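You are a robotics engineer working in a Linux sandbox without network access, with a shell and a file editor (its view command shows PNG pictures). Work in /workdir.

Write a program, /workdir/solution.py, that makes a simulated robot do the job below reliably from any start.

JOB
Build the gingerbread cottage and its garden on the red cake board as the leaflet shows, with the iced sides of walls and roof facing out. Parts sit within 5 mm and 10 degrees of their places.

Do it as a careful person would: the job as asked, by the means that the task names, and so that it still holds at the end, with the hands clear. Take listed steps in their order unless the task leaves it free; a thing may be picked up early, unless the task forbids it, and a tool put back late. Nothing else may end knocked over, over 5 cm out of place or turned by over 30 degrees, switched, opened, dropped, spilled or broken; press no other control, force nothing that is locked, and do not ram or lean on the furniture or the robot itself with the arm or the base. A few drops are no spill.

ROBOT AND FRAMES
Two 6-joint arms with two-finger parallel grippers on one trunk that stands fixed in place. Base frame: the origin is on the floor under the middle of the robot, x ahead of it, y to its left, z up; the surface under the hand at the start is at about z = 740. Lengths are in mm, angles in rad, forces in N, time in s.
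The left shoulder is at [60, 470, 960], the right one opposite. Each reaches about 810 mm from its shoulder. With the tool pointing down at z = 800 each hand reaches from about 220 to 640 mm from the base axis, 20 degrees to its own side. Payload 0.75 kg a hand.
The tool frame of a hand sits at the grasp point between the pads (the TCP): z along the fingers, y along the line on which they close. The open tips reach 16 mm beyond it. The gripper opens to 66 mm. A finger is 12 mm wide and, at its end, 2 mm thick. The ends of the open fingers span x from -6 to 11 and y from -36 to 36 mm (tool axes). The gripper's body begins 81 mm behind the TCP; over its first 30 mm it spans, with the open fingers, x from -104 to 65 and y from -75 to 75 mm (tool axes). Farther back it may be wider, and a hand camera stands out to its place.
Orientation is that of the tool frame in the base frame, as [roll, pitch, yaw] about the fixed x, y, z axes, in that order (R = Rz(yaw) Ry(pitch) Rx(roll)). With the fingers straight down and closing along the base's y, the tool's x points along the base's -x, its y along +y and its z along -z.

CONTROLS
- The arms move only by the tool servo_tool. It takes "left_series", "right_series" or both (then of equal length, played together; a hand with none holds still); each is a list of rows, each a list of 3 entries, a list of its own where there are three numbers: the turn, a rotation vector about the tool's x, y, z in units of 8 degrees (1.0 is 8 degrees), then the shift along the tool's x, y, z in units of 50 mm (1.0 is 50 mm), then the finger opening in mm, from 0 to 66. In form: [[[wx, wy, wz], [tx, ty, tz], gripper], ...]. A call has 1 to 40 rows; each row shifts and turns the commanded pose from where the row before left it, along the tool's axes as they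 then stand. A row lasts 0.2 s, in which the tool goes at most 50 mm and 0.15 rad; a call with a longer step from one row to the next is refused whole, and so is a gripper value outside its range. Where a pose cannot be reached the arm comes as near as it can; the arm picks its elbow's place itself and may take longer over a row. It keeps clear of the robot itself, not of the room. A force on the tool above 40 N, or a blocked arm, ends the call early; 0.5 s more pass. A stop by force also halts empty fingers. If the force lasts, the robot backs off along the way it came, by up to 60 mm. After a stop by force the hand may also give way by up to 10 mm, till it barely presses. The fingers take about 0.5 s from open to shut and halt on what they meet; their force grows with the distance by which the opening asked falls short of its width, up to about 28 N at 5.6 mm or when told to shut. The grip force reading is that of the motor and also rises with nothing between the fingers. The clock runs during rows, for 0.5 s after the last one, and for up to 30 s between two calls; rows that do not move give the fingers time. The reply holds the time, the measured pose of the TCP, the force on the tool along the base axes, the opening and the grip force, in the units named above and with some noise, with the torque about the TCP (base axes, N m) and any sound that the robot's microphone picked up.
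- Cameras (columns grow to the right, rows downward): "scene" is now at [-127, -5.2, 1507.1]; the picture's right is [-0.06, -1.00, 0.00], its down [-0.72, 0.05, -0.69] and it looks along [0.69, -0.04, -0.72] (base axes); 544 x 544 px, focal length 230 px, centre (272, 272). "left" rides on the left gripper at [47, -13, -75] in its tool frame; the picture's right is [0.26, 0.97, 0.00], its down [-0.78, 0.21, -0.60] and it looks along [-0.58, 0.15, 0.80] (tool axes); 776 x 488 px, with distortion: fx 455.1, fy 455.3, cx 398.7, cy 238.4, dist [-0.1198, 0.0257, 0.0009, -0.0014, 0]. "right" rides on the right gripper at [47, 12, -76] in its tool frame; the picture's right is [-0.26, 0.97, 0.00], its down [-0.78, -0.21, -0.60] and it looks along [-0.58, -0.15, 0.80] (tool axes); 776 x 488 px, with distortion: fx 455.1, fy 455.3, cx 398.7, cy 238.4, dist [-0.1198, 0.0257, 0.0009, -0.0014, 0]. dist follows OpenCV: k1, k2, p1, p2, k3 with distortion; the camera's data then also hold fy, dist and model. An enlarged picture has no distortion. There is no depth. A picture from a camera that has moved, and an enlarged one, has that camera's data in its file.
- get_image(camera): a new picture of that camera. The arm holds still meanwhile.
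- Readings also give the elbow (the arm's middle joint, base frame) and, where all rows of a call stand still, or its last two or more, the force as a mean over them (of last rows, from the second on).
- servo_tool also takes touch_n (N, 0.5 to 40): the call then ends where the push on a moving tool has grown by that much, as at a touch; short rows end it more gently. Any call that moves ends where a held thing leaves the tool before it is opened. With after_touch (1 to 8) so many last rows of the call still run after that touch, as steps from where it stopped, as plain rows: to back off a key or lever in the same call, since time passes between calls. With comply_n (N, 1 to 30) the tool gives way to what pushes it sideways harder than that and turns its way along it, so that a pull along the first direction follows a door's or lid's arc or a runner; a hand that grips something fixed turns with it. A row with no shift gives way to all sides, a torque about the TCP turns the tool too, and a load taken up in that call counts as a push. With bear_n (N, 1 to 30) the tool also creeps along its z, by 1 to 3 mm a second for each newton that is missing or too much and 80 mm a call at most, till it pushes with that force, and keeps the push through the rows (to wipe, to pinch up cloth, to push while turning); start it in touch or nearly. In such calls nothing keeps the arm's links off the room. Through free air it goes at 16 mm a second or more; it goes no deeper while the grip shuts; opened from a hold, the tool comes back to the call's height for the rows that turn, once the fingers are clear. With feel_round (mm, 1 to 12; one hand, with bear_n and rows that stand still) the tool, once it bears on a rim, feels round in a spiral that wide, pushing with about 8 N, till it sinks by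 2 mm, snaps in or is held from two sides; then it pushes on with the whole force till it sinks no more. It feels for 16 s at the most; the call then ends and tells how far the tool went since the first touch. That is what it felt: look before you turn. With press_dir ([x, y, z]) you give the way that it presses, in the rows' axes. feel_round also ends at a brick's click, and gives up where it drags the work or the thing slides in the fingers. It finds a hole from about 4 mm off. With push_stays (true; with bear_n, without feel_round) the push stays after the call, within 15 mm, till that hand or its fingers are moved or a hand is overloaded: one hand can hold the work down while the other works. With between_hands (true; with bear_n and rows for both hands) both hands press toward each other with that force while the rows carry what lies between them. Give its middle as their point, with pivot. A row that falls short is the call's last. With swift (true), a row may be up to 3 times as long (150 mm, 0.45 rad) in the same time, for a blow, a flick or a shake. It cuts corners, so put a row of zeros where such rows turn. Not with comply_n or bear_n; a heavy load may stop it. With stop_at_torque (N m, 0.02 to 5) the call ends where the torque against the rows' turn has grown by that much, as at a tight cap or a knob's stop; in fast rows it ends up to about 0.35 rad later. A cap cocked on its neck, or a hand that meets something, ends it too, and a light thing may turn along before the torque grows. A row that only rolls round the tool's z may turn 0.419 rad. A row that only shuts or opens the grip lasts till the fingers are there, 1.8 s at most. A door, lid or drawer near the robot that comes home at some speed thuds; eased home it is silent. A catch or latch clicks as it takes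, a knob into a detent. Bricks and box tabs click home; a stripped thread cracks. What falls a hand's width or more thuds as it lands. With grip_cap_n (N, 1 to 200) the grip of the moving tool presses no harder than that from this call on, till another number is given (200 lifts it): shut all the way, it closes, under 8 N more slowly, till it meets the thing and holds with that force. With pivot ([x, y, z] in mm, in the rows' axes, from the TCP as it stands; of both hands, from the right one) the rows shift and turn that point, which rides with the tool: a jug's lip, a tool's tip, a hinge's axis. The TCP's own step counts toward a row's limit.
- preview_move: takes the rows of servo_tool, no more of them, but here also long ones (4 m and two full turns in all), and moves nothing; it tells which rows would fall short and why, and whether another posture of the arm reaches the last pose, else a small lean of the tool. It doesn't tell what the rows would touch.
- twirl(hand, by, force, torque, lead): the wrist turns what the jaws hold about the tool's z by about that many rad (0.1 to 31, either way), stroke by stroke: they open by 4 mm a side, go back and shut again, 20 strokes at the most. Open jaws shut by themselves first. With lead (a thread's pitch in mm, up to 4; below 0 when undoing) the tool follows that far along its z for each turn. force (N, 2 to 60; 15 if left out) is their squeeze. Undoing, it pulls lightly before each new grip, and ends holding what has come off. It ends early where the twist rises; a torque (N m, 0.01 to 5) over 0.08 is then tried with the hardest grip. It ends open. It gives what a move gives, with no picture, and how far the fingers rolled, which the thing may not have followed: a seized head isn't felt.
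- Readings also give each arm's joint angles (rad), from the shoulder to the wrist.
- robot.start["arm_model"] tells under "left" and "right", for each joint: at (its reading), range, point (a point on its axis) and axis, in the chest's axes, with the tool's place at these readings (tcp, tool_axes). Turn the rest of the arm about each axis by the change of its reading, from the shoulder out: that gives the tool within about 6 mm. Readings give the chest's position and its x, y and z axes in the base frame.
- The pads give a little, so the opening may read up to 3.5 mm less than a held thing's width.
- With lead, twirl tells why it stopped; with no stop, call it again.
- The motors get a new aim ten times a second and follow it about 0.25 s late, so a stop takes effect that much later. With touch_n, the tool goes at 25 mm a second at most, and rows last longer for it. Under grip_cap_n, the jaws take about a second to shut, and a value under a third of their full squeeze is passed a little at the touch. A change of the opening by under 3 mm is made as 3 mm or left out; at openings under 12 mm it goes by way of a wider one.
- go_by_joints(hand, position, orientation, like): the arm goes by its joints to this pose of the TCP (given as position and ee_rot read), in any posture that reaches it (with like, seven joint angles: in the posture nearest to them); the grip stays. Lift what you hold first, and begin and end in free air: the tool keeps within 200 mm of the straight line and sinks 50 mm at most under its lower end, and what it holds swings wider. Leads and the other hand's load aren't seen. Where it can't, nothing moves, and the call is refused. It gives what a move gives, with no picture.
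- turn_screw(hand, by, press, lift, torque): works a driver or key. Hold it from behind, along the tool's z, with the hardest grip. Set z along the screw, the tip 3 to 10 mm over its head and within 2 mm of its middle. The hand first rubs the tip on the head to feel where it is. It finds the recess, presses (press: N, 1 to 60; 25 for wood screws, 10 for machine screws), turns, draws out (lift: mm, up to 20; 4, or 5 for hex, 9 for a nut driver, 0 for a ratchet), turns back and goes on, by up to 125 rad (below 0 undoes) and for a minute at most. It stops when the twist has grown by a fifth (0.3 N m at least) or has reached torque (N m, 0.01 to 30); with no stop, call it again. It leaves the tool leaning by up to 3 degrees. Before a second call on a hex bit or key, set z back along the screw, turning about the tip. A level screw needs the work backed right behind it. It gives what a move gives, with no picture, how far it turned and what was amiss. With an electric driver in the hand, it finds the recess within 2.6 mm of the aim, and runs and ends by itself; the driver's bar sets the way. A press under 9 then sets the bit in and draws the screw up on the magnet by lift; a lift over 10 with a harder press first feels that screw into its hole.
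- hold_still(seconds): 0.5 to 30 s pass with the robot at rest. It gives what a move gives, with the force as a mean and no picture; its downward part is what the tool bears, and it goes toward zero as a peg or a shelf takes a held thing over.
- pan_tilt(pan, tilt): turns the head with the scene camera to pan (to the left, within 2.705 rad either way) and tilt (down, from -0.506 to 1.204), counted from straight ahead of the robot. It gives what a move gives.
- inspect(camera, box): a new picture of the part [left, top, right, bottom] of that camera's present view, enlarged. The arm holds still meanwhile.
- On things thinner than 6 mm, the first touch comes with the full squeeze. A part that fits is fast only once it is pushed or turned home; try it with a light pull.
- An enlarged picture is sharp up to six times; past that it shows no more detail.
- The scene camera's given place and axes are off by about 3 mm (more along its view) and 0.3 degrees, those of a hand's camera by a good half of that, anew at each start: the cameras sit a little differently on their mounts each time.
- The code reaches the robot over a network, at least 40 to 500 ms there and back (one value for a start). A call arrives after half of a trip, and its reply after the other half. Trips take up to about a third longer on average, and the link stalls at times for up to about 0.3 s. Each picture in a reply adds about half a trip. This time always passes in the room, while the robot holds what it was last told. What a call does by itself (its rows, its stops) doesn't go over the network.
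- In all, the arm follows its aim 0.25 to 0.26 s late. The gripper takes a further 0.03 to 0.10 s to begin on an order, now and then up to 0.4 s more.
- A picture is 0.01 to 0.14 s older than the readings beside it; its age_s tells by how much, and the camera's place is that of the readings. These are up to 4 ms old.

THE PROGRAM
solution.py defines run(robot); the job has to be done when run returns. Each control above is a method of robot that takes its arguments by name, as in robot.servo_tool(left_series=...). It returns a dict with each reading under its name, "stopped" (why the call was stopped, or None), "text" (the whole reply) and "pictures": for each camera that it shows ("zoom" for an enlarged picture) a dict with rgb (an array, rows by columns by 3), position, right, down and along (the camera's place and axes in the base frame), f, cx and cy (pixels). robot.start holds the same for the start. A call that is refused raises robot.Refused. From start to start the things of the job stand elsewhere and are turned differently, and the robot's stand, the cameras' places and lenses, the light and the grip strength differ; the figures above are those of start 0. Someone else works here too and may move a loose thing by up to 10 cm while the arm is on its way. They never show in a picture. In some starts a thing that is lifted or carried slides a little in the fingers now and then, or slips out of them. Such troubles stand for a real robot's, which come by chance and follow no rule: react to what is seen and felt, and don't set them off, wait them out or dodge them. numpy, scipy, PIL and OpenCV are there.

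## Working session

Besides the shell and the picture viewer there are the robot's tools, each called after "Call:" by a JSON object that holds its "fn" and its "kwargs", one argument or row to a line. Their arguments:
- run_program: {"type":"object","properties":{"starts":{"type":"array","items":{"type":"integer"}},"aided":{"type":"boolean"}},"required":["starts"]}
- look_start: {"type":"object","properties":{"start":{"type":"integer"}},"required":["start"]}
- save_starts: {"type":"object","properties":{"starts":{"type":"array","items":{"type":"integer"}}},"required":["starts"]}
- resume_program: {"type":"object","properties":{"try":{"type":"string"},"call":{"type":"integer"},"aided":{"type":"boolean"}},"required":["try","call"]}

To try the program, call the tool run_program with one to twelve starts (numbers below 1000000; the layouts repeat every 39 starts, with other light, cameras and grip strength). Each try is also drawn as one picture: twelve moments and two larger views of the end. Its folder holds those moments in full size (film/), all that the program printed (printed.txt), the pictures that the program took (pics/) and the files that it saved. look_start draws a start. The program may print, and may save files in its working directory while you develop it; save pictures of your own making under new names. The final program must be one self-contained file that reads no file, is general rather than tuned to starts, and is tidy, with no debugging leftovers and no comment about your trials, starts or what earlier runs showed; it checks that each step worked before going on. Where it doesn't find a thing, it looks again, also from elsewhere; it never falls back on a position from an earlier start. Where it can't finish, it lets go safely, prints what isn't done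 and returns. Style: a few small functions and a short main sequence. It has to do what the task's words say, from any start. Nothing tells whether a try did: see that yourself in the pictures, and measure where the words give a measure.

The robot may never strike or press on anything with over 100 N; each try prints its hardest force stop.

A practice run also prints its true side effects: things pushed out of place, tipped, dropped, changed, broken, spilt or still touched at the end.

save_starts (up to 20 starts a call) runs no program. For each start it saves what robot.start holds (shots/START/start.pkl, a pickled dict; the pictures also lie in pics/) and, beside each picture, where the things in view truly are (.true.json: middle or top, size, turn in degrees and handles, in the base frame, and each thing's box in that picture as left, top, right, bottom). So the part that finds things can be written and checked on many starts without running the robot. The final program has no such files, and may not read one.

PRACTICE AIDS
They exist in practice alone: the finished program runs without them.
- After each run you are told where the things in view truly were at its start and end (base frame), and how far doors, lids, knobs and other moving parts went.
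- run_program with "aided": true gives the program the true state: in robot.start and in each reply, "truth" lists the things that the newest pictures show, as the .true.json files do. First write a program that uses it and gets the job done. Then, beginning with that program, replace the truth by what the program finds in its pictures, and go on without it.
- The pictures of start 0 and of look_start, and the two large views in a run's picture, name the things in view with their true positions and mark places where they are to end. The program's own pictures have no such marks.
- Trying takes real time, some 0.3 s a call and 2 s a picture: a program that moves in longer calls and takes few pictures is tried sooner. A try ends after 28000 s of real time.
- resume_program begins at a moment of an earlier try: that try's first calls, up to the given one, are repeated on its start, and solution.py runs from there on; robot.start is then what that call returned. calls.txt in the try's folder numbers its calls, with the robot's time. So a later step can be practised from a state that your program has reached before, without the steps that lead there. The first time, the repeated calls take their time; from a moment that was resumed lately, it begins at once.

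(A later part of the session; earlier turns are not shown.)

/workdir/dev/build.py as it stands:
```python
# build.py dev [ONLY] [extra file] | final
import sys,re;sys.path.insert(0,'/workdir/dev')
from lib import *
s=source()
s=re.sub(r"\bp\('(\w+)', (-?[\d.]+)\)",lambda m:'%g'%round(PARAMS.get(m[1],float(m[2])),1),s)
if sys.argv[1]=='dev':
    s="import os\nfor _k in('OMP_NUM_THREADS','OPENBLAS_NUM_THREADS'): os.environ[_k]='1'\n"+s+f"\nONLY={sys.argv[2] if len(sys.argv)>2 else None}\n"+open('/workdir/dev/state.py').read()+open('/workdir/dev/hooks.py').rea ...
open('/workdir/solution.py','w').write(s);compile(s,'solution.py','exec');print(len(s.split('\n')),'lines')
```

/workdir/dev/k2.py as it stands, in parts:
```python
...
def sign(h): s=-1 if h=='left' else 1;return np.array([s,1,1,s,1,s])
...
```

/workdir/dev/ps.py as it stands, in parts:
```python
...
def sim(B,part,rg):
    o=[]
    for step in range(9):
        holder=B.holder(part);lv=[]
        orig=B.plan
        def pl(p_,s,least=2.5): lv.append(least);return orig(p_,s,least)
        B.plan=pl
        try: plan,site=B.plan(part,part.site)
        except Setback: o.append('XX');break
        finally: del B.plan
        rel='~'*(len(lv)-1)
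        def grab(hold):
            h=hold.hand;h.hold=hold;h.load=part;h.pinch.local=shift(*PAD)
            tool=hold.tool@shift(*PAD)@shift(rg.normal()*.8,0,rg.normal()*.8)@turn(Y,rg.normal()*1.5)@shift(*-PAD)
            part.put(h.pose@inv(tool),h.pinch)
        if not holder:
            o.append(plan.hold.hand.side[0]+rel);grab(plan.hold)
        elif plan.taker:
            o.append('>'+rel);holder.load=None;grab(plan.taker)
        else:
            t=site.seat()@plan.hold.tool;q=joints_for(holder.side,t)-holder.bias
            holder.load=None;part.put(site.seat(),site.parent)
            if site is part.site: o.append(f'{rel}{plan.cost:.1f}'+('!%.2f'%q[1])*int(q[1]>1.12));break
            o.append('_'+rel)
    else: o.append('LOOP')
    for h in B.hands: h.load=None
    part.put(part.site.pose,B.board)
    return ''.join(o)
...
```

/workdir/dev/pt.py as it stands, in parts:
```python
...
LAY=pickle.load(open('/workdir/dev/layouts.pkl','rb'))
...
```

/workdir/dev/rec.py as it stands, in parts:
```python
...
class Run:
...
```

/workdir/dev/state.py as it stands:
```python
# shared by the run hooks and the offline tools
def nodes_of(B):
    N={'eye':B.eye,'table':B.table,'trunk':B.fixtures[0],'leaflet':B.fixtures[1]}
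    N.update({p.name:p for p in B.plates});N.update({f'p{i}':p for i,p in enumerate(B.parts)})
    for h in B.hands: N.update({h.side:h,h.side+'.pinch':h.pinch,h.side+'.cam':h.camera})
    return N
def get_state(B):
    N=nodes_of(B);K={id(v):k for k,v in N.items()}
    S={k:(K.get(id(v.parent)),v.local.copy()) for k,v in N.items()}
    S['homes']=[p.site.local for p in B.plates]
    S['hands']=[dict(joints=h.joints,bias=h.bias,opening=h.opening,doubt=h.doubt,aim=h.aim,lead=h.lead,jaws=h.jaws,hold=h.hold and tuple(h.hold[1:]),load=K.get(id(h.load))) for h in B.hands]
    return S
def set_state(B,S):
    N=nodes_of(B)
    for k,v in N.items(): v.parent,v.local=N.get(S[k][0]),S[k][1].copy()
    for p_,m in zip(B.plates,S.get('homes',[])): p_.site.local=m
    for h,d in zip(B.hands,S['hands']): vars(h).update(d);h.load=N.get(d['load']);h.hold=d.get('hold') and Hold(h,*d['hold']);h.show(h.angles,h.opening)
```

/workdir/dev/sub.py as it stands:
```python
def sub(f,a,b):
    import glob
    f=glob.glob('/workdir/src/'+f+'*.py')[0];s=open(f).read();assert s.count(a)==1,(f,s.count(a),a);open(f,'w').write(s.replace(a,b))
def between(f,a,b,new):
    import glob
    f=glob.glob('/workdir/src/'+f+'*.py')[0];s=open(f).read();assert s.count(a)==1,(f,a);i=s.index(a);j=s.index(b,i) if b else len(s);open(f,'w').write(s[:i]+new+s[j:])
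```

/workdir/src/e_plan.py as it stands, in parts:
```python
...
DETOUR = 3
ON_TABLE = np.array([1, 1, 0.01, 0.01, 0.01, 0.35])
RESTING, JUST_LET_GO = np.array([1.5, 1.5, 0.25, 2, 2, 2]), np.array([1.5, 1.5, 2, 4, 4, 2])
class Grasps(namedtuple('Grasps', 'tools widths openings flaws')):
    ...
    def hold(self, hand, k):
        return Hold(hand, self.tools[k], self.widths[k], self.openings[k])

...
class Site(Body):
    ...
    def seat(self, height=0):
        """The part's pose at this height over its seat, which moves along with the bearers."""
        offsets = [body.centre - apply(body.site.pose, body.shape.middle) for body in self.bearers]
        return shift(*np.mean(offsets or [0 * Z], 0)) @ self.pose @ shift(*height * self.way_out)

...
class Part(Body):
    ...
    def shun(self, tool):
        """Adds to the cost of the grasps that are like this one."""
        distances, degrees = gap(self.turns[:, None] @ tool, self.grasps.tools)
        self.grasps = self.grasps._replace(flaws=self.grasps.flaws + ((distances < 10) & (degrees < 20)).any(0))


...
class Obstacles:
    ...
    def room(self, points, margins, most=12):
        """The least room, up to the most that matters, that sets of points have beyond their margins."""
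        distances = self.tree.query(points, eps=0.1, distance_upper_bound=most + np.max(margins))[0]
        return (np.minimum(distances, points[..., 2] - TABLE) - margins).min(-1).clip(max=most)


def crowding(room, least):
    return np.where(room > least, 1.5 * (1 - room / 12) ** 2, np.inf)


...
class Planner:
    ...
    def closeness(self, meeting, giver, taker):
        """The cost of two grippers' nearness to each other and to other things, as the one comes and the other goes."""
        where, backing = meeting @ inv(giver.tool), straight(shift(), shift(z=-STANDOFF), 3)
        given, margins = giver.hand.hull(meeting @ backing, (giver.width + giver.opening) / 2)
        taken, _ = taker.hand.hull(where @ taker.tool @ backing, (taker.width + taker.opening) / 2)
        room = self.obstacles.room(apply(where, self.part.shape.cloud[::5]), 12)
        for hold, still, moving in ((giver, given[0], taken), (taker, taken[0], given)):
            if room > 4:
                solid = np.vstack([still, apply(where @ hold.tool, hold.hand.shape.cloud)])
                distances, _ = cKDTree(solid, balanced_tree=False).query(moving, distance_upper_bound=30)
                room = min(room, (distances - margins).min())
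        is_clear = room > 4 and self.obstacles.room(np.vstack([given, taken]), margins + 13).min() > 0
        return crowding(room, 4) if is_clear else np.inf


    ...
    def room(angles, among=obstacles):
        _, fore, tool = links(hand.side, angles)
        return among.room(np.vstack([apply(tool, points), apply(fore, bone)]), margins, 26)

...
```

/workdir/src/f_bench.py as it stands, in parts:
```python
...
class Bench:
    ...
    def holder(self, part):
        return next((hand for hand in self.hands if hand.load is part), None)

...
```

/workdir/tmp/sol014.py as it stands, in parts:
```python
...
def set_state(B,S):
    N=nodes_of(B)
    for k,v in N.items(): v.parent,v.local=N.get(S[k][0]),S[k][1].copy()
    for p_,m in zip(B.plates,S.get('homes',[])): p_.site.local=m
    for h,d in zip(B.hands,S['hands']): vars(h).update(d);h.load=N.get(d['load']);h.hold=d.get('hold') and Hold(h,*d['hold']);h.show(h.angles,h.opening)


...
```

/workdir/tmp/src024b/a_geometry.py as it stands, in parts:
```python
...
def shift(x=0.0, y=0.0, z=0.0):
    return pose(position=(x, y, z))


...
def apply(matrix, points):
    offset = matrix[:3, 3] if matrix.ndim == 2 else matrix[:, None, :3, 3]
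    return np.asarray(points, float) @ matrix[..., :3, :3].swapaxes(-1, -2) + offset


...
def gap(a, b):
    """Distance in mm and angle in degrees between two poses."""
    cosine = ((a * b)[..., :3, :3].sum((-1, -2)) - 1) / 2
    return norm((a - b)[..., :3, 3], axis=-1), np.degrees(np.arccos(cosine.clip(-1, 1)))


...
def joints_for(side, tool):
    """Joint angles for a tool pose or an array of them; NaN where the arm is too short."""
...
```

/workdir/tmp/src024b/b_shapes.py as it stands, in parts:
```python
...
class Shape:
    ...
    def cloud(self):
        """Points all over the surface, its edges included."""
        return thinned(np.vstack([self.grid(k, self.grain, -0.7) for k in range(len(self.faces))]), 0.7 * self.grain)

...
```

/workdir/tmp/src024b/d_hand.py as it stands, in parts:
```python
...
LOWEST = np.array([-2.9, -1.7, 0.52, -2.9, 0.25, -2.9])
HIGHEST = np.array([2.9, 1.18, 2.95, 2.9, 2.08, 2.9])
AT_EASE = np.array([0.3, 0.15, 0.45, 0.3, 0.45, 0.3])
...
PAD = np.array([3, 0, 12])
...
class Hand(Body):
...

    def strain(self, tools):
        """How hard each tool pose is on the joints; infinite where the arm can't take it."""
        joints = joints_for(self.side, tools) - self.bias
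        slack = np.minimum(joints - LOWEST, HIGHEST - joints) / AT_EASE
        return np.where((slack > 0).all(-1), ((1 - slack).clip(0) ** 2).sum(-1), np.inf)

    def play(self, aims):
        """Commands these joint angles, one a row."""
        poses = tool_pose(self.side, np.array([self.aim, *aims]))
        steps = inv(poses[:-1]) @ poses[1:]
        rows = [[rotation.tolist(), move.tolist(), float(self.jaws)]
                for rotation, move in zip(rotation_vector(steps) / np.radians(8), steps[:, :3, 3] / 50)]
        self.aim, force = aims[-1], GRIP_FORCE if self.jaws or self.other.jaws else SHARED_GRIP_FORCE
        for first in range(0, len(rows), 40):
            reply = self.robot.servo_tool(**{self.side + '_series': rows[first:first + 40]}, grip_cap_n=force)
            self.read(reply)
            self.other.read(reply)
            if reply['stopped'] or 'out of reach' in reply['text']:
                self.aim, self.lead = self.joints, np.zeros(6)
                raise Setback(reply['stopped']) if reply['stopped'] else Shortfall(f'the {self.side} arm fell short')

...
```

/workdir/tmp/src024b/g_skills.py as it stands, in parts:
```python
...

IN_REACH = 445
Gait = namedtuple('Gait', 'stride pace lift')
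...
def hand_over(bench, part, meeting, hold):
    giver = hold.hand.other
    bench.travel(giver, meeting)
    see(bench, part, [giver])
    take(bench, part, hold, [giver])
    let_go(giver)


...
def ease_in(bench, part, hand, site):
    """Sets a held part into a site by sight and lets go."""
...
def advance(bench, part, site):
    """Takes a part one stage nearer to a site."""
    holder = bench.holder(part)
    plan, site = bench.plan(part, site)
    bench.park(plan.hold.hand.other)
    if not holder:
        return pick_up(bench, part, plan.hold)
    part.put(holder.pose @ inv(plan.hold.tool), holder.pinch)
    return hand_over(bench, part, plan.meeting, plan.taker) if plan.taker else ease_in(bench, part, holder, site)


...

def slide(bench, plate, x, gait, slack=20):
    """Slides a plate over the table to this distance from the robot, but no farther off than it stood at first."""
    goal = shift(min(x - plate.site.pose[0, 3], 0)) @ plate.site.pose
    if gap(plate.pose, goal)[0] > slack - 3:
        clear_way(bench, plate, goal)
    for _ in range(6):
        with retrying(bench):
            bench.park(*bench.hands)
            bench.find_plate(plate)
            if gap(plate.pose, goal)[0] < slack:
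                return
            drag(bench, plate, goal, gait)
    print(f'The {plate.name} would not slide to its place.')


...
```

```bash
cd /workdir; python - <<'EOF'
import sys;sys.path.insert(0,'dev')
from sub import *
between('d',"    def strain(self","    def play(self",'''    def strain(self, tools):
        """How hard each tool pose is on the joints; infinite where the arm can't take it.

        A hand with a load may go a little farther, since its hold is never quite the planned one.
        """
        joints = joints_for(self.side, tools) - self.bias
        slack = np.minimum(joints - LOWEST, HIGHEST - joints) / AT_EASE
        return np.where((slack > -0.15 * bool(self.load)).all(-1), ((1 - slack).clip(0) ** 2).sum(-1), np.inf)

''')
sub('e',"""        room = self.obstacles.room(apply(where, self.part.shape.cloud[::5]), 12)
""","""        room, least = self.obstacles.room(apply(where, self.part.shape.cloud[::5]), 12), 3 if giver.hand.load else 4
""")
sub('e',"            if room > 4:","            if room > least:")
sub('e',"""        is_clear = room > 4 and self""","""        is_clear = room > least and self""")
sub('e',"return crowding(room, 4) if","return crowding(room, least) if")
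EOF
cat > dev/pt7.py <<'EOF'
import sys;sys.path.insert(0,'/workdir/dev')
argv=sys.argv;sys.argv=argv[:1]
from rec import *
np.set_printoptions(precision=2,suppress=True,linewidth=220)
R=Run(argv[1]);B=R.B;part=B.parts[int(argv[2])]
for n in argv[3:]:
    r=[x for x in R.fits if x['n']<=int(n)][-1];set_state(B,r['post']);h=B.holder(part)
    plan,to=B.plan(part,part.site);t=part.site.seat()@part.turns@inv(part.pose)@h.pose
    print(n,'%.1f'%plan.cost,to is part.site,bool(plan.taker),joints_for(h.side,t)-h.bias,apply(inv(part.pose)@h.pose,PAD))
EOF
python dev/pt7.py 024_start70 8 968 1015 1068 1113 1157 1204 1245 1285 1326 1383 1429
```

```text
968 1.4 True False [[ 0.6   1.2   0.75  1.12  0.95 -1.69]
 [ 1.01   nan   nan   nan   nan   nan]] [-7.96  0.36 42.52]
1015 1.6 True False [[ 0.6   1.21  0.74  1.09  0.95 -1.66]
 [ 1.01   nan   nan   nan   nan   nan]] [-7.74  0.3  40.38]
1068 1.3 True False [[ 0.6   1.19  0.76  1.09  0.93 -1.67]
 [ 1.     nan   nan   nan   nan   nan]] [-8.58  0.39 39.31]
1113 1.4 True False [[ 0.6   1.2   0.75  1.1   0.94 -1.67]
 [ 1.01   nan   nan   nan   nan   nan]] [-7.89  0.36 41.61]
1157 1.4 True False [[ 0.6   1.2   0.75  1.1   0.94 -1.68]
 [ 1.01   nan   nan   nan   nan   nan]] [-8.41  0.41 41.11]
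1204 1.3 True False [[ 0.6   1.19  0.77  1.12  0.93 -1.69]
 [ 1.01   nan   nan   nan   nan   nan]] [-8.28  0.36 41.75]
1245 0.0 False False [[ 0.61  1.22  0.71  1.07  0.94 -1.63]
 [ 1.     nan   nan   nan   nan   nan]] [-1.82  0.24 41.32]
1285 1.4 True False [[ 0.6   1.2   0.76  1.11  0.94 -1.68]
 [ 1.01   nan   nan   nan   nan   nan]] [-8.01  0.37 41.14]
1326 0.0 False False [[ 0.61  1.21  0.73  1.08  0.93 -1.65]
 [ 1.     nan   nan   nan   nan   nan]] [-3.46  0.27 40.43]
1383 1.4 True False [[ 0.6   1.2   0.75  1.12  0.94 -1.68]
 [ 1.01   nan   nan   nan   nan   nan]] [-8.53  0.35 40.86]
1429 1.4 True False [[ 0.6   1.2   0.75  1.1   0.94 -1.67]
 [ 1.01   nan   nan   nan   nan   nan]] [-7.81  0.37 41.74]
```

```bash
cd /workdir; python - <<'EOF'
import sys;sys.path.insert(0,'dev')
from sub import *
sub('g',"IN_REACH = 445","IN_REACH = 441")
between('g',"def slide(","    if gap(plate.pose, goal)[0] > slack - 3:",'''def slide(bench, plate, x, gait, slack=20):
    """Slides a plate to this distance from the robot, or home if that is nearer. The board also goes inward a bit."""
    home = plate.site.pose
    nearer = max(home[0, 3] - x, 0)
    goal = shift(-nearer, -np.sign(home[1, 3]) * min(nearer / 3, 14) * (plate is bench.board)) @ home
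''')
EOF
python - <<'EOF'
import sys;sys.path.insert(0,'/workdir/dev')
from pt import *
for n in range(39):
    L=LAY[n];b,r,t=L['board'],L['rack'],L['tray']
    rc=apply(r,[[-159,-110,0],[160,-110,0]])[:,1].min()-b[1,3]-139.7;tc=b[1,3]-139.7-apply(t,[[-149,114.3,0],[149,114.3,0]])[:,1].max()
    print(n,np.round(b[:2,3]),np.round(r[:2,3]),'gap rack %.0f tray %.0f'%(rc,tc),end=' | ' if n%2==0 else '\n')
EOF
```

```text
0 [589. -83.] [574. 212.] gap rack 38 tray 38 | 1 [543. -86.] [532. 204.] gap rack 24 tray 35
2 [495. -81.] [478. 201.] gap rack 24 tray 39 | 3 [483. -89.] [475. 200.] gap rack 39 tray 22
4 [484. -82.] [478. 199.] gap rack 29 tray 39 | 5 [579. -40.] [574. 258.] gap rack 43 tray 37
6 [ 488. -138.] [475. 150.] gap rack 39 tray 19 | 7 [535. -37.] [525. 250.] gap rack 37 tray 34
8 [531.  20.] [526. 319.] gap rack 28 tray 29 | 9 [434.  66.] [424. 351.] gap rack 27 tray 37
10 [592.  70.] [578. 351.] gap rack 23 tray 38 | 11 [ 433. -134.] [435. 147.] gap rack 23 tray 37
12 [439.  15.] [424. 315.] gap rack 35 tray 36 | 13 [431. -74.] [436. 194.] gap rack 18 tray 47
14 [578. -31.] [587. 258.] gap rack 36 tray 41 | 15 [490. -84.] [475. 198.] gap rack 27 tray 37
16 [ 433. -137.] [428. 147.] gap rack 32 tray 34 | 17 [433. -83.] [429. 197.] gap rack 22 tray 38
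18 [ 439. -139.] [425. 161.] gap rack 42 tray 15 | 19 [485. -39.] [484. 257.] gap rack 31 tray 31
20 [484.  65.] [472. 362.] gap rack 23 tray 29 | 21 [433.  68.] [430. 349.] gap rack 20 tray 39
22 [484. -86.] [475. 200.] gap rack 36 tray 32 | 23 [540. -88.] [527. 199.] gap rack 37 tray 33
24 [479. -30.] [475. 264.] gap rack 37 tray 43 | 25 [ 537. -139.] [525. 150.] gap rack 39 tray 32
26 [535.  17.] [534. 305.] gap rack 39 tray 23 | 27 [484.  59.] [478. 358.] gap rack 44 tray 34
28 [434.  16.] [425. 300.] gap rack 35 tray 37 | 29 [542. -40.] [524. 249.] gap rack 31 tray 31
30 [536. -88.] [525. 200.] gap rack 38 tray 33 | 31 [ 482. -138.] [479. 140.] gap rack 23 tray 33
32 [536.  11.] [525. 300.] gap rack 40 tray 21 | 33 [481. -75.] [475. 200.] gap rack 25 tray 46
34 [582. -80.] [575. 193.] gap rack 16 tray 41 | 35 [430. -81.] [436. 208.] gap rack 37 tray 40
36 [ 434. -130.] [428. 154.] gap rack 27 tray 41 | 37 [432. -82.] [431. 215.] gap rack 42 tray 32
38 [437.  73.] [425. 350.] gap rack 27 tray 36 | 
```

```bash
cd /workdir/dev; export OMP_NUM_THREADS=1 OPENBLAS_NUM_THREADS=1
(timeout 570 python ps.py "[31,25,2,0,16,37,19,8,10]" "[0,1,2,3,4,5,6,7,8,9,10,13,14]" "(445,14)" 2 > ../tmp/ps1.txt 2>&1 &
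timeout 570 python ps.py "[6,25,22,34,18,35,5,20,12,23]" "[0,1,2,3,4,5,6,7,8,9,10,13,14]" "(445,14)" 3 > ../tmp/ps2.txt 2>&1; wait); cat ../tmp/ps1.txt ../tmp/ps2.txt
```

```text
31 [ 485 -135] 0:r0.0 1:l>0.6 2:l0.6 3:l>0.4 4:l_r0.0 5:r0.3 6:l1.0 7:l>0.0 8:r>0.2 9:r0.1 10:r0.0 13:r0.0 14:r0.0 59s
25 [ 535 -135] 0:r0.0 1:r>>0.1 2:l0.3 3:l>0.2 4:l_r0.0 5:r0.3 6:l>0.5 7:l>0.2 8:r>0.8!1.17 9:r0.0 10:r0.0 13:r0.0 14:r0.0 69s
2 [485 -85] 0:r0.0 1:l>0.0 2:l0.0 3:l_l>0.0 4:l_r0.0 5:r0.5 6:l0.2 7:l0.0 8:r>0.0 9:r>0.0 10:r0.0 13:r0.0 14:r0.0 89s
0 [585 -85] 0:l1.2!1.14 1:l>0.4 2:l0.0 3:l_l>0.0 4:l_r0.0 5:r0.5 6:l0.3 7:l0.1 8:r_l0.1 9:r>0.0 10:r0.0 13:r0.0 14:r0.0 82s
16 [ 435 -135] 0:r0.0 1:l>0.2 2:l0.3 3:l>0.0 4:l_r0.0 5:r0.4 6:l1.5 7:l0.7 8:r>0.0 9:r0.0 10:r0.0 13:r0.0 14:r0.0 54s
37 [435 -85] 0:r0.0 1:l>0.0 2:l0.0 3:l_l>0.0 4:l>0.2 5:r0.6 6:l0.2 7:l0.0 8:r>0.0 9:r1.1 10:r0.0 13:r0.0 14:r0.0 75s
19 [485 -35] 0:l0.3 1:l0.5 2:l0.0 3:l>0.1 4:l0.4 5:l>0.1 6:l0.2 7:l0.2 8:r>0.0 9:r>0.0 10:r0.0 13:r0.0 14:r0.0 43s
8 [535  15] 0:l0.0 1:l0.3 2:l0.0 3:l>0.0 4:l0.3 5:l>0.4 6:l0.1 7:l0.1 8:r>0.0 9:r>0.0 10:r0.0 13:r0.0 14:r0.0 43s
10 [585  65] 0:l0.0 1:l0.0 2:l0.0 3:l0.4 4:l0.2 5:l0.4 6:l0.2 7:l0.0 8:r>0.0 9:r>0.0 10:r0.0 13:r0.0 14:r0.0 35s
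6 [ 485 -135] 0:r0.0 1:l_l>0.0 2:l0.5 3:l>0.2 4:l_r0.0 5:r0.3 6:l1.3 7:l1.3!1.14 8:r>0.4!1.13 9:r0.1 10:r0.0 13:r0.0 14:r0.0 70s
25 [ 535 -135] 0:r0.0 1:r>>0.0 2:l0.4 3:l>0.0 4:l_r0.0 5:r0.2 6:l>0.5 7:l>0.2 8:r>0.5!1.14 9:r0.1 10:r0.0 13:r0.0 14:r0.0 74s
22 [485 -85] 0:l1.3 1:l>0.0 2:l0.0 3:l_l>0.3 4:l_r0.0 5:r0.7 6:l0.2 7:l0.2 8:r>0.0 9:r>0.5 10:r0.0 13:r0.0 14:r0.0 91s
34 [585 -85] 0:r>>0.0 1:l>0.2 2:l0.0 3:l_l>0.1 4:l_r0.0 5:r0.6 6:l0.2 7:l0.0 8:r_l0.1 9:r>0.1 10:r0.0 13:r0.0 14:r0.0 99s
18 [ 435 -135] 0:r0.0 1:l>0.1 2:l0.2 3:l>0.1 4:l_r0.1 5:r0.2 6:l>0.7 7:l0.6 8:r>0.1 9:r0.0 10:r0.0 13:r0.0 14:r0.0 52s
35 [435 -85] 0:r0.0 1:l>0.0 2:l0.0 3:l>0.9 4:l_r0.0 5:r0.4 6:l0.2 7:l0.0 8:r>0.0 9:r_l0.0 10:r0.0 13:r0.0 14:r0.0 64s
5 [585 -35] 0:l0.0 1:l1.0!1.15 2:l0.0 3:l_l0.9 4:l0.6 5:l>0.0 6:l0.2 7:l0.0 8:r>0.0 9:r>0.0 10:r0.0 13:r0.1 14:r0.0 54s
20 [485  65] 0:l0.0 1:l0.0 2:l0.0 3:l1.1 4:l0.2 5:l0.3 6:l0.2 7:l0.0 8:r>0.0 9:r>0.0 10:r0.0 13:r0.1 14:r0.0 37s
```

```bash
cd /workdir; python - <<'EOF'
import sys;sys.path.insert(0,'dev')
from sub import *
sub('g',"""    return hand_over(bench, part, plan.meeting, plan.taker) if plan.taker else ease_in(bench, part, holder, site)
""","""    if plan.taker:
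        return hand_over(bench, part, plan.meeting, plan.taker)
    if site.parent is part.home[0] and gap(site.local, part.home[1])[0] < 5:
        part.shun(holder.hold.tool)
    ease_in(bench, part, holder, site)
""")
sub('g','''"""Takes a part one stage nearer to a site."""''','''"""Takes a part one stage nearer to a site. A grasp that only leads back to where it came from is shunned."""''')
sub('e',"np.array([1, 1, 0.01, 0.01, 0.01, 0.35])","np.array([1, 1, 0.002, 0.002, 0.002, 0.35])")
EOF
awk 'length>120' src/*.py; python dev/build.py dev "[8,11,13,15,17]" && timeout 560 python dev/fake.py 17 | tail; grep "=====\|SETBACK\|Trace" tmp/fake/dev.log | cut -c1-150 | head -20
```

```text
2154 lines
The board stays drawn near, since the garden tips when it is pushed back.
Not in place: side wall, side wall, door gable, window gable, door, roof panel, roof panel, chimney, tree, tree, lollipop, fence, purple gumdrop, yellow gumdrop.
[101 134s] ===== 8 tree 37s [ 0.  0. -1.  0. -0.  0.]
[151 188s] ===== 11 lollipop 55s [ 0.1  0.1 -1.   0.1 -0.3 -0.2]
[190 227s] ===== 13 fence 39s [ 0.1 -0.  -1.1  0.1  0.1 -0. ]
[232 274s] ===== 15 purple gumdrop 46s [ 0.  -0.  -1.1  0.4 -0.1  0.6]
[333 318s] ===== 17 yellow gumdrop 36s [-0.  -0.  -1.   0.  -0.5  0.4]
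```

```bash
cd /workdir; python dev/build.py dev None; rm -rf tmp/src025; cp -r src tmp/src025
```

```text
2154 lines
```

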